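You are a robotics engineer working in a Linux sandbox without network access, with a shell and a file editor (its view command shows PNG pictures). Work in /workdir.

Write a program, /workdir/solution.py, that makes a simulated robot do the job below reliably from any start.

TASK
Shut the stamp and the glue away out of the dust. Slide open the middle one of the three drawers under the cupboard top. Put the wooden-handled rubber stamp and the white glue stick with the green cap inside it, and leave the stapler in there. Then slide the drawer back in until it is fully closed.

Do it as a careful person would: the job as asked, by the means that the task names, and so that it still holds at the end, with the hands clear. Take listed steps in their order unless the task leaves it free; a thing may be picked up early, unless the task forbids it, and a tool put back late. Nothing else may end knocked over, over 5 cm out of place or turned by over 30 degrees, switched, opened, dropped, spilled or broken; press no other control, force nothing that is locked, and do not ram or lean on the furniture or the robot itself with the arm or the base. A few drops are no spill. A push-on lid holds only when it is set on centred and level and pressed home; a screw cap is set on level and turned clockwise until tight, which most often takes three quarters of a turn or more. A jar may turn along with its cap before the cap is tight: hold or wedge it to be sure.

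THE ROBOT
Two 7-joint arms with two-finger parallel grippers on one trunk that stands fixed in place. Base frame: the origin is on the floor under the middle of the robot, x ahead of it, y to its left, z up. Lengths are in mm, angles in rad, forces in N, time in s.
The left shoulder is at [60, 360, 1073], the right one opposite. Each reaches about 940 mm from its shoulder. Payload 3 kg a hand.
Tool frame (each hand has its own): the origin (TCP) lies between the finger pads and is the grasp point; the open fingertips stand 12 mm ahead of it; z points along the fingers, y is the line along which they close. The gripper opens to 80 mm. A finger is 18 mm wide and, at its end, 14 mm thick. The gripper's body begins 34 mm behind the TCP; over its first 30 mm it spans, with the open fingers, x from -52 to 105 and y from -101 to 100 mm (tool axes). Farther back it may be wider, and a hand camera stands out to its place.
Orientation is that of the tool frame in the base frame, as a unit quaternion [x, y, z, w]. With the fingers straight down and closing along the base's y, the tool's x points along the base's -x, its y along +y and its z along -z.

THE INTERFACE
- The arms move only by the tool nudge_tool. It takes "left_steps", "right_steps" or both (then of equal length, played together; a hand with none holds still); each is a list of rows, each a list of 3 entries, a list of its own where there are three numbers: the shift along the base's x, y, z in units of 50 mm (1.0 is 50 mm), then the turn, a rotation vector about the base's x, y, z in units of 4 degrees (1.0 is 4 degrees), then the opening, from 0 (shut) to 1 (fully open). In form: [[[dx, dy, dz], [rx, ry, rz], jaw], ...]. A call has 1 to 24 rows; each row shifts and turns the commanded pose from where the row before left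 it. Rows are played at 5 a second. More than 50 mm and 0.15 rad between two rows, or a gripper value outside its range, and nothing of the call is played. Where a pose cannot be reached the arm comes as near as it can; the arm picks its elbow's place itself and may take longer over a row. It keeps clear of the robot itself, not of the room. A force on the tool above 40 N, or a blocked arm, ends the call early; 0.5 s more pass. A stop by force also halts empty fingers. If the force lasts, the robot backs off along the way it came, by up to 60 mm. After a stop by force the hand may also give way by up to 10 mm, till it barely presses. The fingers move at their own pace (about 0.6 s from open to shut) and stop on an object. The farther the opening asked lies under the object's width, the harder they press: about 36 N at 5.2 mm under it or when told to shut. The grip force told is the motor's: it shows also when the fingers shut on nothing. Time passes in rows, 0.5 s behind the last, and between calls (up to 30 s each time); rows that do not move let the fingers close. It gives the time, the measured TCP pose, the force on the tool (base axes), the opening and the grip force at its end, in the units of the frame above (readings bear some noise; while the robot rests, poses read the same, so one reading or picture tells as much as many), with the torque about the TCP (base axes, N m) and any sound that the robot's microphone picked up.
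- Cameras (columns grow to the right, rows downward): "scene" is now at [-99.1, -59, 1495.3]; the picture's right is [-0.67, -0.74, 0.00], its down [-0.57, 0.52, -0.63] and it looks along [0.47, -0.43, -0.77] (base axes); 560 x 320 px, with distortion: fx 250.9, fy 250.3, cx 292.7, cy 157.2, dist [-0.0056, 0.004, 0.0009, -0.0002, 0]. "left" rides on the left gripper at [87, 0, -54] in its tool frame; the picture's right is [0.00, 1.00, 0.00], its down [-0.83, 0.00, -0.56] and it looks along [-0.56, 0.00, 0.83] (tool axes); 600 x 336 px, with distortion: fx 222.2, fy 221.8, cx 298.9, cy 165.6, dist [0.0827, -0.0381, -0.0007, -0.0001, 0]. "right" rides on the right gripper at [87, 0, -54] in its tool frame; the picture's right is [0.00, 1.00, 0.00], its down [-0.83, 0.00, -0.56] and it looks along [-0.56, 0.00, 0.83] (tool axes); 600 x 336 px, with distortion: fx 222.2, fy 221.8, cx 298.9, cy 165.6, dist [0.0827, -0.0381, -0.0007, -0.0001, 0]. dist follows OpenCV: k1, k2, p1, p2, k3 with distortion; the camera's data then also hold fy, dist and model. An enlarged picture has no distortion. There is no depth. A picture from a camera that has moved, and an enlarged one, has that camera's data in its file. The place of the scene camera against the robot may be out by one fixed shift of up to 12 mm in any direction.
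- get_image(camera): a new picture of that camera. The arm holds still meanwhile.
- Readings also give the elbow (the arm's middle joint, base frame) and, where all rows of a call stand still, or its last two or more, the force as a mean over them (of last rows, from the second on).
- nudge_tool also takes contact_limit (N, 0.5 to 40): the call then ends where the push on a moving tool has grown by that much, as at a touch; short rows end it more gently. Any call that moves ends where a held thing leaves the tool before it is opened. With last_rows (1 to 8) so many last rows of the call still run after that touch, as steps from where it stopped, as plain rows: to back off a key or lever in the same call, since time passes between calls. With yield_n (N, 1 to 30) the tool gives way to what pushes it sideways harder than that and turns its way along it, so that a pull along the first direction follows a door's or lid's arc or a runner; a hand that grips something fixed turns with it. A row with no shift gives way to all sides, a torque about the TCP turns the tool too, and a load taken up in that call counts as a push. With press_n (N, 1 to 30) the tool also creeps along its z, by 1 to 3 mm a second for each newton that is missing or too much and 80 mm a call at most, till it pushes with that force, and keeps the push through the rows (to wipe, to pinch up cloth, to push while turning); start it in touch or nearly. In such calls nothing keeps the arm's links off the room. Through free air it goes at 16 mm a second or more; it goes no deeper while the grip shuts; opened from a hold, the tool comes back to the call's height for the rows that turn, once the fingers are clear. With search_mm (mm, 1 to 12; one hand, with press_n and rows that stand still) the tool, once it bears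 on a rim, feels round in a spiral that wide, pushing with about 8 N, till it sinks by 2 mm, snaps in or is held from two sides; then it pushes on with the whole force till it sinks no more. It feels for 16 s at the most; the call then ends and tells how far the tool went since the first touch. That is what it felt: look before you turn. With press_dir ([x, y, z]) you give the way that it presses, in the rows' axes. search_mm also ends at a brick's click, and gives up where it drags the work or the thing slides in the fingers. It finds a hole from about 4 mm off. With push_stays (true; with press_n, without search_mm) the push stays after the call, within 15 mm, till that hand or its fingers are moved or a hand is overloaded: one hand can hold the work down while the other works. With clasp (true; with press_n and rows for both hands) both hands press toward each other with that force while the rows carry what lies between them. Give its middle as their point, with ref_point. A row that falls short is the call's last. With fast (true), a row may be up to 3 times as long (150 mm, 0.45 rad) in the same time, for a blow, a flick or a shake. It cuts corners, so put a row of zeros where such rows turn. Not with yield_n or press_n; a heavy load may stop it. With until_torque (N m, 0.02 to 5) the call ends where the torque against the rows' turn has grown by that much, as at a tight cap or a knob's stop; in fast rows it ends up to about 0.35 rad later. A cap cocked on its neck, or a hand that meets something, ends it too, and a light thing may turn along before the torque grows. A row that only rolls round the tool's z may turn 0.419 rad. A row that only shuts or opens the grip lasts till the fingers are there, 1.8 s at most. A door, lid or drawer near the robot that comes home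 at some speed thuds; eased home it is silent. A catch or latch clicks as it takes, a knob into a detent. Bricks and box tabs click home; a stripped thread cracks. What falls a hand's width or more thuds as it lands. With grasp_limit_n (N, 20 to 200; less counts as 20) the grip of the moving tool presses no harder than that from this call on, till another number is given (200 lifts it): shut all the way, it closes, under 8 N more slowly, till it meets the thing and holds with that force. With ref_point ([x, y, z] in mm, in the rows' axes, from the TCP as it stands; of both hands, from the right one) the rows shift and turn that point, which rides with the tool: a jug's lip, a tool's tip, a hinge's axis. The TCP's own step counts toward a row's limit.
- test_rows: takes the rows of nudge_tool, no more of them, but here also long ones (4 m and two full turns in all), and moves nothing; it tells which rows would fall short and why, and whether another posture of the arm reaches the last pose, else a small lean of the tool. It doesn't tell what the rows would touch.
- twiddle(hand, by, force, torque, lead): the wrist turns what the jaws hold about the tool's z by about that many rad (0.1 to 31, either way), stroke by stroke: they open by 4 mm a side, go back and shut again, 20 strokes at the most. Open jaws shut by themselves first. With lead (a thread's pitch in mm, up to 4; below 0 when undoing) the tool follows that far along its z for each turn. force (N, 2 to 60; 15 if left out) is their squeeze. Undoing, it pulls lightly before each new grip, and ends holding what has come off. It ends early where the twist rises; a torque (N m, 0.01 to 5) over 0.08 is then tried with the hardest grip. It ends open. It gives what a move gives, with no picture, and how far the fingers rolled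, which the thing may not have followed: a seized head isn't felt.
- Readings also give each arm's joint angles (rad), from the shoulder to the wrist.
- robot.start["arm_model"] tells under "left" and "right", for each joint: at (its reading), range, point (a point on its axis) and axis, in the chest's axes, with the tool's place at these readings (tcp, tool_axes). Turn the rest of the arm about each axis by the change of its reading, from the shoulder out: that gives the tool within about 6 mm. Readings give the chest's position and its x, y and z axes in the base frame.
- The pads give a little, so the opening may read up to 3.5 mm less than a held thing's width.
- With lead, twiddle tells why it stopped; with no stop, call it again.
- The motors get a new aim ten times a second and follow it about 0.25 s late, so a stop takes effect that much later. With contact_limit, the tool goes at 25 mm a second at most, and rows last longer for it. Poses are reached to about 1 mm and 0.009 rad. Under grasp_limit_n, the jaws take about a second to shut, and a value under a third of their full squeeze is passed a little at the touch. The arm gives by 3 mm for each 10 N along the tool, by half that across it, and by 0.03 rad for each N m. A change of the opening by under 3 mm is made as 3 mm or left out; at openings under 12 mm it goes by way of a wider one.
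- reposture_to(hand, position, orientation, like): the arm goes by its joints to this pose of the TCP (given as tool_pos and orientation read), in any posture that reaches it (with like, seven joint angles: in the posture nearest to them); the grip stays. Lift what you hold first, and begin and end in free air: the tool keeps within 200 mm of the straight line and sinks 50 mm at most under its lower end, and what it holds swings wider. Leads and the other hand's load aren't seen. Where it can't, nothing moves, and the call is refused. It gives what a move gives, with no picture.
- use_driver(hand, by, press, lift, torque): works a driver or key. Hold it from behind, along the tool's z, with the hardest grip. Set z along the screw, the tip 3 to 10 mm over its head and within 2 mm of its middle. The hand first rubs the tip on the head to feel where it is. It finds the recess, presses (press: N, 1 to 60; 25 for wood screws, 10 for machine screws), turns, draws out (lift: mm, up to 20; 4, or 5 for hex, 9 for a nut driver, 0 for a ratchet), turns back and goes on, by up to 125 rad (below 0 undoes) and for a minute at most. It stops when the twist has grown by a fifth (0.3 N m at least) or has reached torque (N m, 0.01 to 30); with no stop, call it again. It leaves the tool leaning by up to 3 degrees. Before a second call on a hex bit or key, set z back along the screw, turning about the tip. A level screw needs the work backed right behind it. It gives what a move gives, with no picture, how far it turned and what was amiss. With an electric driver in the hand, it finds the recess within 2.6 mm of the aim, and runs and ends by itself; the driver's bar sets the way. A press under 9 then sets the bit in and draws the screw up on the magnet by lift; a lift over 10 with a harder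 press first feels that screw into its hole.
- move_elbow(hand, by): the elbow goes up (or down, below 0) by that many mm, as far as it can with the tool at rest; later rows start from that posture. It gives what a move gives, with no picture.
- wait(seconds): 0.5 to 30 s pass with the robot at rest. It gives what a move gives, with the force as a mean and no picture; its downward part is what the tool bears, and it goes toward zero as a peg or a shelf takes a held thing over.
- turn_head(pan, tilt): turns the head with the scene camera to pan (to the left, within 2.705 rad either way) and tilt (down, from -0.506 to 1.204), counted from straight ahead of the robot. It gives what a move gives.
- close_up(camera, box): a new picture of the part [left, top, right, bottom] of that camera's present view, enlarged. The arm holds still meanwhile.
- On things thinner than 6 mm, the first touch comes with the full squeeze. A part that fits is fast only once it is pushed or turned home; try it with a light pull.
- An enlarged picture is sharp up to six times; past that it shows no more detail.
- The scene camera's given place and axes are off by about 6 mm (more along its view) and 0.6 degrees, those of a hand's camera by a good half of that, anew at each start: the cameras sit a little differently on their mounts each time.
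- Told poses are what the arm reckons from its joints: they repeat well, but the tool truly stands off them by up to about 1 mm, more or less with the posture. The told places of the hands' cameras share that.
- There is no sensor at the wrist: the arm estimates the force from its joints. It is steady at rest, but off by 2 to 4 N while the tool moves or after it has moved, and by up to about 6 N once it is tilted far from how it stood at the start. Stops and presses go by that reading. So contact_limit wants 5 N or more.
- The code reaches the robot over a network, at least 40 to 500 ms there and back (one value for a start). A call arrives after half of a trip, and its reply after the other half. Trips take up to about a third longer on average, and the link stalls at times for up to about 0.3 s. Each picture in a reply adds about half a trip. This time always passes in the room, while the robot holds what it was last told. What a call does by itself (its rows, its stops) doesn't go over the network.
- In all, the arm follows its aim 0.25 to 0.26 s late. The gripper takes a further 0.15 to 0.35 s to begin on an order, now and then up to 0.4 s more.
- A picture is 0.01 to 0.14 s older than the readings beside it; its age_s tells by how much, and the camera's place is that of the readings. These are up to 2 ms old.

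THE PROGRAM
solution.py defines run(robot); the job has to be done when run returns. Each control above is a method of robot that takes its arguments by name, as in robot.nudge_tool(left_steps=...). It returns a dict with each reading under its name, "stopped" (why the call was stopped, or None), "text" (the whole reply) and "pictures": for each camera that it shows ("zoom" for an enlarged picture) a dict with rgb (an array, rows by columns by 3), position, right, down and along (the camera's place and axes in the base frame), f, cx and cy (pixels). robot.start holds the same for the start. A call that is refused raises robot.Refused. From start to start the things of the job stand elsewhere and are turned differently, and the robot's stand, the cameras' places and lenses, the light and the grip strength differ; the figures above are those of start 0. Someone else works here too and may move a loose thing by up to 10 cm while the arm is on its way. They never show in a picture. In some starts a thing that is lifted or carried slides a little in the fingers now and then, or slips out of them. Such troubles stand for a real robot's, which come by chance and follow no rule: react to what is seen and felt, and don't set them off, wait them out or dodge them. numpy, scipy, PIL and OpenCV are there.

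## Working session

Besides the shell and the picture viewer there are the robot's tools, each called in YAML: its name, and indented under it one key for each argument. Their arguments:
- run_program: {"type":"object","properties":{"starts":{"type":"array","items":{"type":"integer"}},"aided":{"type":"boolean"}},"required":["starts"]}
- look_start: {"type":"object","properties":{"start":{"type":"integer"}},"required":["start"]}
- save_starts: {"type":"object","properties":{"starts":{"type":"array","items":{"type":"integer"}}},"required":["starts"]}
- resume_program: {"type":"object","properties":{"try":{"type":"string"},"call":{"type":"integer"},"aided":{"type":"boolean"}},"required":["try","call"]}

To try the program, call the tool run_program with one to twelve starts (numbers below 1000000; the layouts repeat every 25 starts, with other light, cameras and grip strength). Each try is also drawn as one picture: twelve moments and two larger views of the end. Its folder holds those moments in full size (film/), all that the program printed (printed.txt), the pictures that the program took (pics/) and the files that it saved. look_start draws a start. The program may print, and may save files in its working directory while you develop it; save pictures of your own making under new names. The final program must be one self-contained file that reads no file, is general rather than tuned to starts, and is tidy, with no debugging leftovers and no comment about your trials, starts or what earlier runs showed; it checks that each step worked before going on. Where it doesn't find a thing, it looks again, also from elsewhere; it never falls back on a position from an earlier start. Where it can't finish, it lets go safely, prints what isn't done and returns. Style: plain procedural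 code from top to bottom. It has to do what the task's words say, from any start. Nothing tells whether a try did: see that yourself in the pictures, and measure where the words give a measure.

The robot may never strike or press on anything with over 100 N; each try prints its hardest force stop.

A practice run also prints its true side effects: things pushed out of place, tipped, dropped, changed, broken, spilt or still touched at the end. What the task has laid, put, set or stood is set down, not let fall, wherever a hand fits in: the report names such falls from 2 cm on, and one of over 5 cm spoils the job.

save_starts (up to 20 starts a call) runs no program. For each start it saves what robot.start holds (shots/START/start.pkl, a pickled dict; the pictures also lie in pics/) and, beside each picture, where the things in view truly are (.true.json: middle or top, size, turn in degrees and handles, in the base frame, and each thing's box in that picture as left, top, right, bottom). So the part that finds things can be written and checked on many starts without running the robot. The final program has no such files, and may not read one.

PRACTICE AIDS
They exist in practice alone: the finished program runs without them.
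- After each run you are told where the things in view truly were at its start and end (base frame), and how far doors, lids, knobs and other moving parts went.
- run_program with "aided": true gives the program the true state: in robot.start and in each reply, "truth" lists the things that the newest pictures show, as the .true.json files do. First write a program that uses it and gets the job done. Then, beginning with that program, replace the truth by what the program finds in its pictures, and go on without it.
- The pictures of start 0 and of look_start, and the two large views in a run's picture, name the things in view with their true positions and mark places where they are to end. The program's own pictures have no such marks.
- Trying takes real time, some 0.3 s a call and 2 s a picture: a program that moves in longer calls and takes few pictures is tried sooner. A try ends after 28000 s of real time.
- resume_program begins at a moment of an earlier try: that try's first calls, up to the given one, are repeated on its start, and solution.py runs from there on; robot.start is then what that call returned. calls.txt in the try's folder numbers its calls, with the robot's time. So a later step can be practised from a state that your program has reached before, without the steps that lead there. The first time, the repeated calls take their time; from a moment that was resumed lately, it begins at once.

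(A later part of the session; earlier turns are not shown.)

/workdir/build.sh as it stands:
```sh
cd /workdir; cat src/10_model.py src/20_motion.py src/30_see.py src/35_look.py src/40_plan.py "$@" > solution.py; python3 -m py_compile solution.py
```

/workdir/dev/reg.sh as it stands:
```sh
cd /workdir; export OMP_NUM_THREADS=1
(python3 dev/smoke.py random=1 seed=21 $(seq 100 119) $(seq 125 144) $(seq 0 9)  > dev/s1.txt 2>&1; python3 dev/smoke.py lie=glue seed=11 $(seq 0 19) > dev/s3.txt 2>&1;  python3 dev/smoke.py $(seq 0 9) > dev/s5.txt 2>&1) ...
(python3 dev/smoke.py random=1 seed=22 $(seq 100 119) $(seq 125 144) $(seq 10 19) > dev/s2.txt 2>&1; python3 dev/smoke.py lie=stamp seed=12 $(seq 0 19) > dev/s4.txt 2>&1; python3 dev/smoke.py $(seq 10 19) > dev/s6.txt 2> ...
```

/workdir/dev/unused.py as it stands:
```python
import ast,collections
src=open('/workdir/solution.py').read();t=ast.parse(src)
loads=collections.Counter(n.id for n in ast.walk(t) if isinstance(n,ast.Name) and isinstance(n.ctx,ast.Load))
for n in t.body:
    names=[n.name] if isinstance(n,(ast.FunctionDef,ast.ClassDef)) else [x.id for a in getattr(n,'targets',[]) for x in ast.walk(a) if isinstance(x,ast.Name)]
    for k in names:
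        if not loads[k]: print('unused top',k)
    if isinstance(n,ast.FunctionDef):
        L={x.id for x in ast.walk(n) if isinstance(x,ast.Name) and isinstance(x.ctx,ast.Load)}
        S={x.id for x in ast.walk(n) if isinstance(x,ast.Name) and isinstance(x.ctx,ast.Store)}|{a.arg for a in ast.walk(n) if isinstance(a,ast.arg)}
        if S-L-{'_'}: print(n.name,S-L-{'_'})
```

View /workdir/runs/034_start24/film.png

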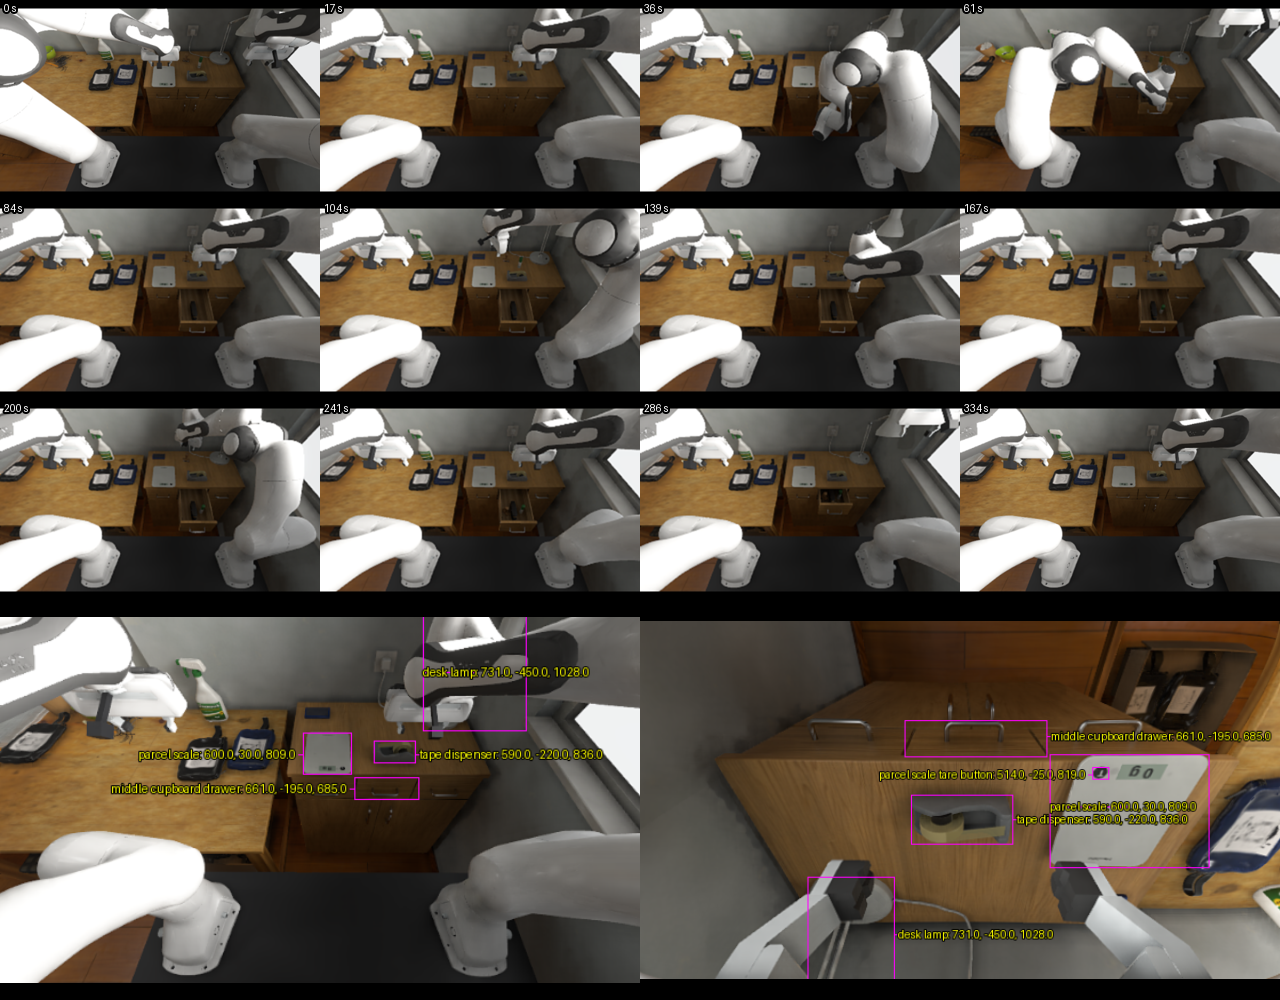

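```bash
cd /workdir && for s in 24 23 15; do echo == $s; grep -E "slide" runs/034_start$s/log.txt | sed -E "s/ q \[[^]]*\]//; s/\[\(\[.*//" | cut -c1-170; done; grep -E "^(19[5-9]|20[0-9]|21[0-9]) " runs/034_start23/log.txt | sed -E "s/ q \[[^]]*\]//" | cut -c1-260
```

```text
== 24
18 mv ['settle_at_home', 'go_home', 'slide_by_handle'] [439.6, -220.5, 1060.0] F [0.3, -0.3, 1.0] open 80.0 None 
24 mv ['drive', 'go', 'slide_by_handle'] [468.5, -60.3, 843.0] F [0.5, -1.4, 1.8] open 30.2 None 
26 mv ['drive', 'go', 'slide_by_handle'] [453.7, -182.6, 714.8] F [1.0, 0.0, 2.5] open 30.2 None 
28 mv ['drive', 'slide_by_handle', 'open_drawer'] [477.2, -197.0, 703.8] F [1.3, -0.1, 3.0] open 30.2 None 
30 mv ['set_fingers', 'slide_by_handle', 'open_drawer'] [479.0, -197.0, 705.4] F [2.2, 0.1, 7.1] open 9.9 None 
36 mv ['drive', 'slide', 'slide_by_handle'] [340.5, -196.7, 705.7] F [7.3, 1.1, 9.6] open 9.9 None 
38 mv ['set_fingers', 'slide_by_handle', 'open_drawer'] [340.5, -196.7, 705.7] F [2.7, 0.9, 3.0] open 29.9 None 
40 mv ['drive', 'go', 'slide_by_handle'] [315.4, -182.3, 717.6] F [1.2, -0.2, 1.8] open 29.9 None 
46 mv ['drive', 'go', 'slide_by_handle'] [468.9, -159.3, 1036.5] F [0.3, 0.9, 0.4] open 29.9 None 
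48 mv ['drive', 'go', 'slide_by_handle'] [439.2, -220.4, 1060.0] F [1.1, 0.6, 0.2] open 29.9 None 
49 mv ['settle_at_home', 'go_home', 'slide_by_front'] [340.4, 399.4, 1150.1] F [-0.2, -0.7, 0.0] open 80.0 None 
56 mv ['settle_at_home', 'slide_by_front', 'open_drawer'] [419.9, 139.8, 1060.1] F [-1.2, -1.0, -0.3] open 80.0 None 
61 mv ['drive', 'go', 'slide_by_front'] [380.0, -196.5, 800.8] F [-0.5, 0.4, 1.3] open 50.0 None 
63 mv ['drive', 'slide_by_front', 'open_drawer'] [379.8, -195.6, 765.5] F [-1.3, -1.3, 0.4] open 50.0 None 
66 mv ['set_fingers', 'slide_by_front', 'open_drawer'] [380.0, -195.5, 765.5] F [0.9, -2.1, 0.2] open 18.0 None 
71 mv ['drive', 'slide', 'slide_by_front'] [243.3, -195.4, 765.7] F [2.2, 0.2, 0.9] open 18.0 None 
73 mv ['set_fingers', 'slide_by_front', 'open_drawer'] [242.1, -195.5, 765.6] F [-1.2, 0.9, 0.2] open 50.0 None 
78 mv ['drive', 'go', 'slide_by_front'] [420.1, 140.1, 1060.4] F [-2.3, -0.5, 0.3] open 50.0 None 
81 mv ['drive', 'go', 'slide_by_front'] [340.0, 400.2, 1148.6] F [-1.7, -0.8, 1.4] open 80.0 None 
252 mv ['settle_at_home', 'go_home', 'slide_by_front'] [340.2, 400.2, 1148.7] F [-1.2, -1.0, 0.4] open 80.0 None 
261 mv ['settle_at_home', 'slide_by_front', 'shut_drawer'] [419.8, 139.9, 1059.4] F [-1.2, -0.5, 0.7] open 80.0 None 
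266 mv ['drive', 'go', 'slide_by_front'] [241.7, -195.7, 800.6] F [-1.1, -1.9, 0.9] open 50.0 None 
268 mv ['drive', 'slide_by_front', 'shut_drawer'] [241.7, -195.5, 765.5] F [-0.7, 0.1, -0.1] open 50.0 None 
270 mv ['set_fingers', 'slide_by_front', 'shut_drawer'] [242.0, -195.7, 765.7] F [0.6, -0.3, 1.8] open 18.0 None 
276 mv ['drive', 'slide', 'slide_by_front'] [377.4, -196.0, 765.8] F [-4.8, 2.1, 0.6] open 18.0 None 
278 mv ['set_fingers', 'slide_by_front', 'shut_drawer'] [379.4, -195.9, 765.7] F [-0.3, -0.1, 0.5] open 50.0 None 
283 mv ['drive', 'go', 'slide_by_front'] [419.1, 139.5, 1060.2] F [-1.2, -1.7, 0.9] open 50.0 None 
286 mv ['drive', 'go', 'slide_by_front'] [338.9, 399.6, 1149.1] F [-2.7, -0.5, 0.4] open 80.0 None 
290 mv ['settle_at_home', 'go_home', 'slide_by_handle'] [440.1, -219.6, 1059.8] F [0.3, 0.8, -0.1] open 79.5 None 
295 mv ['drive', 'go', 'slide_by_handle'] [353.7, -61.1, 830.9] F [1.2, -1.0, 1.2] open 30.0 None 
298 mv ['drive', 'go', 'slide_by_handle'] [316.9, -182.1, 718.2] F [1.4, -0.6, 0.3] open 30.0 None 
300 mv ['drive', 'slide_by_handle', 'shut_drawer'] [339.1, -197.2, 703.9] F [1.6, -0.6, 1.0] open 30.0 None 
302 mv ['set_fingers', 'slide_by_handle', 'shut_drawer'] [339.2, -197.3, 704.0] F [2.1, -0.2, 1.7] open 9.9 None 
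307 mv ['drive', 'slide', 'slide_by_handle'] [469.7, -197.2, 704.0] F [-2.1, -0.3, 1.4] open 9.9 None 
313 mv ['drive', 'slide_by_handle', 'shut_drawer'] [481.8, -197.3, 704.0] F [-4.2, -0.9, 1.7] open 9.9 None 
316 mv ['drive', 'slide_by_handle', 'shut_drawer'] [481.8, -197.3, 704.0] F [-1.1, -1.2, 1.2] open 9.9 stopped in row 9 (right hand): the force on the tool changed by as 
318 mv ['set_fingers', 'slide_by_handle', 'shut_drawer'] [482.0, -197.1, 704.2] F [0.7, -0.3, 1.1] open 29.9 None 
319 mv ['drive', 'go', 'slide_by_handle'] [458.4, -181.7, 715.4] F [2.0, -0.2, 1.6] open 29.9 None 
325 mv ['drive', 'go', 'slide_by_handle'] [476.5, -147.5, 1035.4] F [0.4, 0.5, 0.6] open 29.9 None 
327 mv ['drive', 'go', 'slide_by_handle'] [441.4, -217.9, 1061.9] F [-0.2, 0.3, 0.1] open 29.9 None 
== 23
14 mv ['settle_at_home', 'go_home', 'slide_by_handle'] [439.8, -220.3, 1059.5] F [-1.5, -0.6, 2.1] open 80.1 None 
20 mv ['drive', 'go', 'slide_by_handle'] [597.2, -59.1, 843.4] F [-3.6, 0.4, 2.3] open 29.7 None 
22 mv ['drive', 'go', 'slide_by_handle'] [604.2, -180.7, 714.6] F [-3.9, 0.8, 2.2] open 29.7 None 
23 mv ['drive', 'slide_by_handle', 'open_drawer'] [628.0, -195.5, 703.7] F [-4.0, 2.4, 1.8] open 29.7 None 
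25 mv ['set_fingers', 'slide_by_handle', 'open_drawer'] [628.6, -195.8, 705.3] F [-4.0, 1.4, 5.4] open 9.8 None 
30 mv ['drive', 'slide', 'slide_by_handle'] [466.3, -196.1, 705.8] F [2.2, 0.3, 5.4] open 9.8 None 
35 mv ['drive', 'slide', 'slide_by_handle'] [352.9, -196.2, 705.8] F [3.3, -1.5, 8.2] open 9.8 None 
37 mv ['set_fingers', 'slide_by_handle', 'open_drawer'] [352.9, -196.2, 705.8] F [-1.5, 0.3, 1.1] open 29.7 None 
38 mv ['drive', 'go', 'slide_by_handle'] [328.2, -181.0, 717.5] F [-0.3, 1.2, 1.2] open 29.7 None 
44 mv ['drive', 'go', 'slide_by_handle'] [469.3, -158.7, 1036.3] F [1.7, 1.1, -1.6] open 29.7 None 
46 mv ['drive', 'go', 'slide_by_handle'] [439.5, -219.7, 1060.0] F [-1.0, 0.9, 0.3] open 29.7 None 
285 mv ['settle_at_home', 'go_home', 'slide_by_handle'] [440.1, -220.8, 1059.8] F [-2.0, 0.0, -0.3] open 80.1 None 
291 mv ['drive', 'go', 'slide_by_handle'] [363.6, -59.5, 830.6] F [-2.8, 1.1, 1.3] open 29.7 None 
293 mv ['drive', 'go', 'slide_by_handle'] [329.0, -179.6, 718.1] F [-3.4, 1.5, 1.7] open 29.7 None 
295 mv ['drive', 'slide_by_handle', 'shut_drawer'] [351.1, -195.0, 704.4] F [-4.8, 2.2, 1.8] open 29.7 None 
297 mv ['set_fingers', 'slide_by_handle', 'shut_drawer'] [352.5, -195.1, 706.2] F [-2.6, 0.7, 7.6] open 9.8 None 
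302 mv ['drive', 'slide', 'slide_by_handle'] [514.8, -194.9, 706.1] F [-6.8, -0.2, 7.6] open 9.8 None 
306 mv ['drive', 'slide', 'slide_by_handle'] [619.2, -194.5, 705.6] F [-7.4, 2.7, 3.4] open 9.8 None 
312 mv ['drive', 'slide_by_handle', 'shut_drawer'] [628.3, -194.6, 705.4] F [-5.9, 1.4, 4.0] open 9.8 stopped in row 24 (right hand): the force on the tool changed by as 
314 mv ['set_fingers', 'slide_by_handle', 'shut_drawer'] [628.3, -194.7, 704.4] F [-4.9, 1.1, 0.6] open 29.7 None 
315 mv ['drive', 'go', 'slide_by_handle'] [604.3, -180.0, 714.9] F [-1.8, -0.1, 0.1] open 29.7 None 
320 mv ['drive', 'go', 'slide_by_handle'] [505.5, -147.0, 1032.9] F [1.0, 1.9, 0.8] open 29.7 None 
322 mv ['drive', 'go', 'slide_by_handle'] [440.2, -219.1, 1060.0] F [-0.9, 1.6, 0.0] open 29.7 None 
== 15
18 mv ['settle_at_home', 'go_home', 'slide_by_handle'] [439.7, -220.1, 1060.0] F [-1.4, 1.7, 2.3] open 80.1 None 
24 mv ['drive', 'go', 'slide_by_handle'] [646.6, -109.3, 843.0] F [4.5, 2.3, 4.9] open 30.5 None 
26 mv ['drive', 'go', 'slide_by_handle'] [653.9, -230.2, 715.2] F [6.2, 5.2, 4.7] open 30.5 None 
28 mv ['drive', 'slide_by_handle', 'open_drawer'] [677.2, -245.3, 703.9] F [5.4, 5.4, 5.8] open 30.5 None 
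30 mv ['set_fingers', 'slide_by_handle', 'open_drawer'] [678.8, -245.7, 705.3] F [4.3, 4.2, 10.1] open 9.8 None 
36 mv ['drive', 'slide', 'slide_by_handle'] [516.3, -245.7, 705.8] F [9.6, 3.2, 8.2] open 9.8 None 
41 mv ['drive', 'slide', 'slide_by_handle'] [402.6, -245.7, 705.9] F [9.5, 3.6, 9.4] open 9.8 None 
43 mv ['set_fingers', 'slide_by_handle', 'open_drawer'] [402.5, -245.7, 705.9] F [5.1, 4.3, 2.4] open 30.0 None 
45 mv ['drive', 'go', 'slide_by_handle'] [378.2, -230.4, 717.7] F [5.5, 2.5, 3.8] open 30.0 None 
51 mv ['drive', 'go', 'slide_by_handle'] [469.6, -176.8, 1037.0] F [2.3, 0.5, 0.8] open 30.0 None 
53 mv ['drive', 'go', 'slide_by_handle'] [439.6, -221.1, 1059.0] F [1.3, 2.2, 1.2] open 30.0 None 
213 mv ['settle_at_home', 'go_home', 'slide_by_handle'] [441.0, -219.7, 1059.6] F [1.7, 1.3, 1.4] open 79.8 None 
219 mv ['drive', 'go', 'slide_by_handle'] [403.4, -108.8, 830.6] F [4.4, 4.1, 4.1] open 30.0 None 
221 mv ['drive', 'go', 'slide_by_handle'] [379.1, -229.4, 717.9] F [4.4, 6.0, 5.8] open 30.0 None 
223 mv ['drive', 'slide_by_handle', 'shut_drawer'] [400.6, -244.5, 704.2] F [4.5, 4.4, 4.3] open 30.0 None 
226 mv ['set_fingers', 'slide_by_handle', 'shut_drawer'] [402.5, -244.5, 705.9] F [6.9, 4.9, 8.2] open 9.8 None 
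232 mv ['drive', 'slide', 'slide_by_handle'] [565.5, -244.5, 706.1] F [1.5, 1.7, 11.3] open 9.8 None 
236 mv ['drive', 'slide', 'slide_by_handle'] [670.1, -244.6, 705.3] F [0.9, 4.4, 9.1] open 9.8 None 
242 mv ['drive', 'slide_by_handle', 'shut_drawer'] [678.8, -244.5, 705.6] F [3.2, 3.9, 8.1] open 9.8 stopped in row 24 (right hand): the force on the tool changed by as m
244 mv ['set_fingers', 'slide_by_handle', 'shut_drawer'] [679.0, -244.6, 704.5] F [5.6, 4.9, 5.1] open 30.0 None 
246 mv ['drive', 'go', 'slide_by_handle'] [654.9, -229.8, 714.6] F [5.7, 4.8, 4.8] open 30.0 None 
252 mv ['drive', 'go', 'slide_by_handle'] [527.6, -170.1, 1032.4] F [0.6, 1.4, 1.0] open 30.0 None 
254 mv ['drive', 'go', 'slide_by_handle'] [440.5, -220.2, 1060.1] F [1.1, 1.7, 4.4] open 30.0 None 
198 mv ['drive', 'go', 'pick_up'] [792.6, -49.9, 942.5] F [-0.9, 0.7, 1.1] open 75.9 None [([802.0, -65.0, 839.0], 0), ([529.0, -137.0, 697.0], 0)]
198 search still_there stamp [802.4 -61.8 800.  206.    0. ] 0.57 err [0.4 3.2 0. ] 0 tilt 0
198 still stamp True err [0.8 1.2 0. ] 0 tilt 0
201 mv ['drive', 'pick_up', 'g'] [798.3, -57.6, 889.0] F [-1.0, -0.2, 1.7] open 75.9 None [([802.0, -65.0, 839.0], 0), ([529.0, -137.0, 697.0], 0)]
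201 search still_there stamp [803.2 -63.  800.   27.    0. ] 0.64 err [1.2 2.  0. ] 1 tilt 0
201 still stamp True err [0.8 1.6 0. ] 0 tilt 0
203 mv ['drive', 'pick_up', 'g'] [801.6, -62.6, 848.6] F [0.4, 0.9, 1.9] open 75.9 None [([802.0, -65.0, 839.0], 0), ([529.0, -137.0, 697.0], 0)]
205 mv ['set_fingers', 'pick_up', 'g'] [801.7, -62.9, 848.9] F [0.5, 1.2, 1.5] open 27.3 None [([802.0, -65.0, 839.0], 0), ([529.0, -137.0, 697.0], 0)]
205 pick stamp True 27.3
207 mv ['drive', 'rise', 'lift'] [802.0, -62.9, 907.3] F [-0.5, -0.8, 1.4] open 0.0 stopped in row 5 (right hand): the held thing left the tool; the commanded pose is now the measured one [([811.0, -39.0, 839.0], 0), ([529.0, -137.0, 697.0], 0)]
208 mv ['set_fingers', 'move_thing', 'fill_drawer'] [802.0, -62.9, 907.3] F [-0.5, -0.8, 1.2] open 0.0 None [([811.0, -39.0, 839.0], 0), ([529.0, -137.0, 697.0], 0)]
209 mv ['drive', 'rise', 'move_thing'] [801.8, -63.3, 934.7] F [-1.6, -1.0, 0.4] open 0.0 None [([811.0, -39.0, 839.0], 0), ([529.0, -137.0, 697.0], 0)]
215 mv ['drive', 'go', 'travel'] [439.2, -219.3, 1060.3] F [0.7, -1.2, 0.2] open 79.4 None [([811.0, -39.0, 839.0], 0), ([529.0, -137.0, 697.0], 0)]
215 mv ['settle_at_home', 'go_home', 'survey'] [440.1, -219.9, 1060.1] F [-0.7, -0.8, 0.5] open 79.4 None [([811.0, -39.0, 839.0], 0), ([529.0, -137.0, 697.0], 0)]
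218 mv ['drive', 'go', 'travel'] [648.5, -255.1, 1040.7] F [-2.1, -0.3, -0.3] open 79.4 None [([811.0, -39.0, 839.0], 0), ([529.0, -137.0, 697.0], 0)]
```

```bash
cd /workdir && (sh dev/reg.sh; echo done > dev/reg.done) > /dev/null 2>&1; cat dev/s1.txt dev/s2.txt | grep -c "sim "; grep -h -A1 -E "Not done|Stopped|Error" dev/s?.txt | cut -c1-250
```

```text
Still running in the background as job /tmp/bash_jobs.1000/26818698e86d (pid 9243).
```

```bash
cd /workdir && cat /tmp/bash_jobs.1000/26818698e86d/stdout; grep -h "\[479" dev/s1.txt dev/s2.txt | cut -c1-200; grep -c "sim " dev/s?.txt
```

```text
100
Not done: the stamp was not seen in the drawer.
105 [ 629. -145.] [328. -98. 269.] [ 181. -110.   63.] g>in/0 sim 116 cpu 5
--
Not done: the glue was not seen in the drawer.
112 [ 629. -195.] [327. -49. 192.] [ 339. -122.  106.] s>top/0 s>in/0 sim 139 cpu 6
--
Not done: the stamp was not seen in the drawer.
2 [351. 137. 126.] g>in/0 sim 147 cpu 7
dev/s1.txt:50
dev/s2.txt:50
dev/s3.txt:20
dev/s4.txt:20
dev/s5.txt:10
dev/s6.txt:10
```

```bash
cd /workdir && grep -h " 479\." dev/s1.txt dev/s2.txt | cut -c1-200; grep -h NOWAY dev/s?.txt | cut -c1-250
```

```text
101 [ 479. -195.] [310.  54. 145.] [349. -49. 228.] s>in/0 g>in/0 sim 171 cpu 9
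102 [ 479. -295.] [ 386. -129.    4.] [257.  80.  16.] g>in/0 s>top/0 s>in/0 sim 209 cpu 16
103 [ 479. -195.] [325.  52. 101.] [328. 155. 289.] s>in/0 g>in/0 sim 170 cpu 10
104 [ 479. -145.] [306. -30. 298.] [302.  73. 216.] g>in/0 s>in/0 sim 172 cpu 11
110 [ 479. -295.] [  56. -132.  317.] [255. -14. 281.] s>in/0 g>in/0 sim 184 cpu 11
113 [ 479. -195.] [241.  45. 125.] [148. 160. 337.] g>in/0 s>in/0 sim 171 cpu 12
118 [ 479. -195.] [308. 146. 241.] [151. 169. 255.] g>in/0 s>in/0 sim 168 cpu 12
126 [ 479. -245.] [ 96. 120.  78.] [351. -27. 194.] s>in/0 g>in/0 sim 171 cpu 11
130 [ 479. -295.] [218.  26. 264.] [69. 96. 52.] g>in/0 s>in/0 sim 179 cpu 11
139 [ 479. -245.] [387. -67. 213.] [ 301. -129.   29.] g>in/0 s>in/0 sim 177 cpu 9
1 [ 479. -195.] [349. 132.  19.] [300. -54. 136.] g>in/0 s>in/0 sim 180 cpu 10
2 [ 479. -195.] [339. 133.  77.] [183. -60.  74.] g>in/0 s>in/0 sim 175 cpu 9
4 [ 479. -145.] [219. -33. 305.] [239. 169. 290.] s>in/0 g>in/0 sim 167 cpu 11
102 [ 479. -295.] [360.  35. 287.] [257.  57. 148.] g>in/0 s>in/0 sim 181 cpu 12
103 [ 479. -195.] [315.   1.  31.] [314. 186. 223.] g>in/0 s>in/0 sim 172 cpu 10
107 [ 479. -195.] [338. -86. 274.] [269. -28. 306.] g>in/0 s>in/0 sim 177 cpu 12
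108 [ 479. -245.] [292.  13.  72.] [ 90. 111. 260.] g>in/0 s>in/0 sim 167 cpu 14
110 [ 479. -295.] [355.  83.  26.] [ 181. -124.   93.] g>in/0 s>in/0 sim 186 cpu 10
111 [ 479. -195.] [ 241. -118.   67.] [258.  28. 127.] s>in/0 g>in/0 sim 169 cpu 11
116 [ 479. -145.] [220. 101. 277.] [353.  10. 215.] s>in/0 g>in/0 sim 173 cpu 10
118 [ 479. -145.] [299. 120. 305.] [233.  43. 322.] g>in/0 s>in/0 sim 171 cpu 12
119 [ 479. -295.] [358.  40. 294.] [ 390. -120.    4.] s>in/0 g>in/0 sim 185 cpu 9
125 [ 479. -145.] [284. -68.  76.] [300.  43. 251.] s>in/0 g>in/0 sim 172 cpu 11
127 [ 479. -145.] [121. 106. 109.] [269.  -7. 172.] s>in/0 g>in/0 sim 170 cpu 11
134 [ 479. -195.] [329.  83. 355.] [173.  93. 266.] g>in/0 s>in/0 sim 172 cpu 10
135 [ 479. -245.] [358. -59.  36.] [397.  85. 273.] s>in/0 g>in/0 sim 178 cpu 9
137 [ 479. -295.] [ 276. -113.  141.] [327. -27. 228.] s>in/0 g>in/0 sim 186 cpu 11
138 [ 479. -295.] [349.  -2. 150.] [164.  88. 215.] g>in/0 s>in/0 sim 181 cpu 10
141 [ 479. -195.] [320.  19. 104.] [289. -65. 118.] g>in/0 s>in/0 sim 182 cpu 12
143 [ 479. -245.] [321. -93.  44.] [314. 189. 327.] g>in/0 s>in/0 sim 169 cpu 11
16 [ 479. -145.] [394. 122.  55.] [315. 128.  51.] g>in/0 s>in/0 sim 175 cpu 8
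17 [ 479. -145.] [319. -77.  10.] [289.  63. 182.] g>in/0 s>in/0 sim 174 cpu 12
18 [ 479. -295.] [405. 159. 243.] [237.  46. 164.] g>in/0 s>in/0 sim 184 cpu 13
100 [ 529. -195.] [ 356. -118.  200.] [ 273. -119.  172.] g>in/0 NOWAY[-88.  58. 935.  75.   0.  20.] s>in/0 sim 170 cpu 9
130 [ 679. -145.] [ 205. -111.   14.] [274. -42. 136.] x s>top/0 x s>top/0 NOWAY[  78. -180.  935.  180.    0.  -45.] x s>in/0 x g>in/0 sim 183 cpu 11
19 [ 529. -145.] [414. -71.  34.] [353. 159. 241.] g>in/0 NOWAY[-101.  -58.  935. -105.    0.   45.] s>top/0 s>in/0 sim 209 cpu 12
```

```bash
cd /workdir && sh build.sh && python3 dev/unused.py; md5sum solution.py; cp -r src dev/src_035; grep -c "" solution.py; grep -n -E "pickle|open\(|truth|DEV" solution.py
```

```text
unused top run
6c9e0e0f9296baa7075d7a489a22bbdb  solution.py
1306
```

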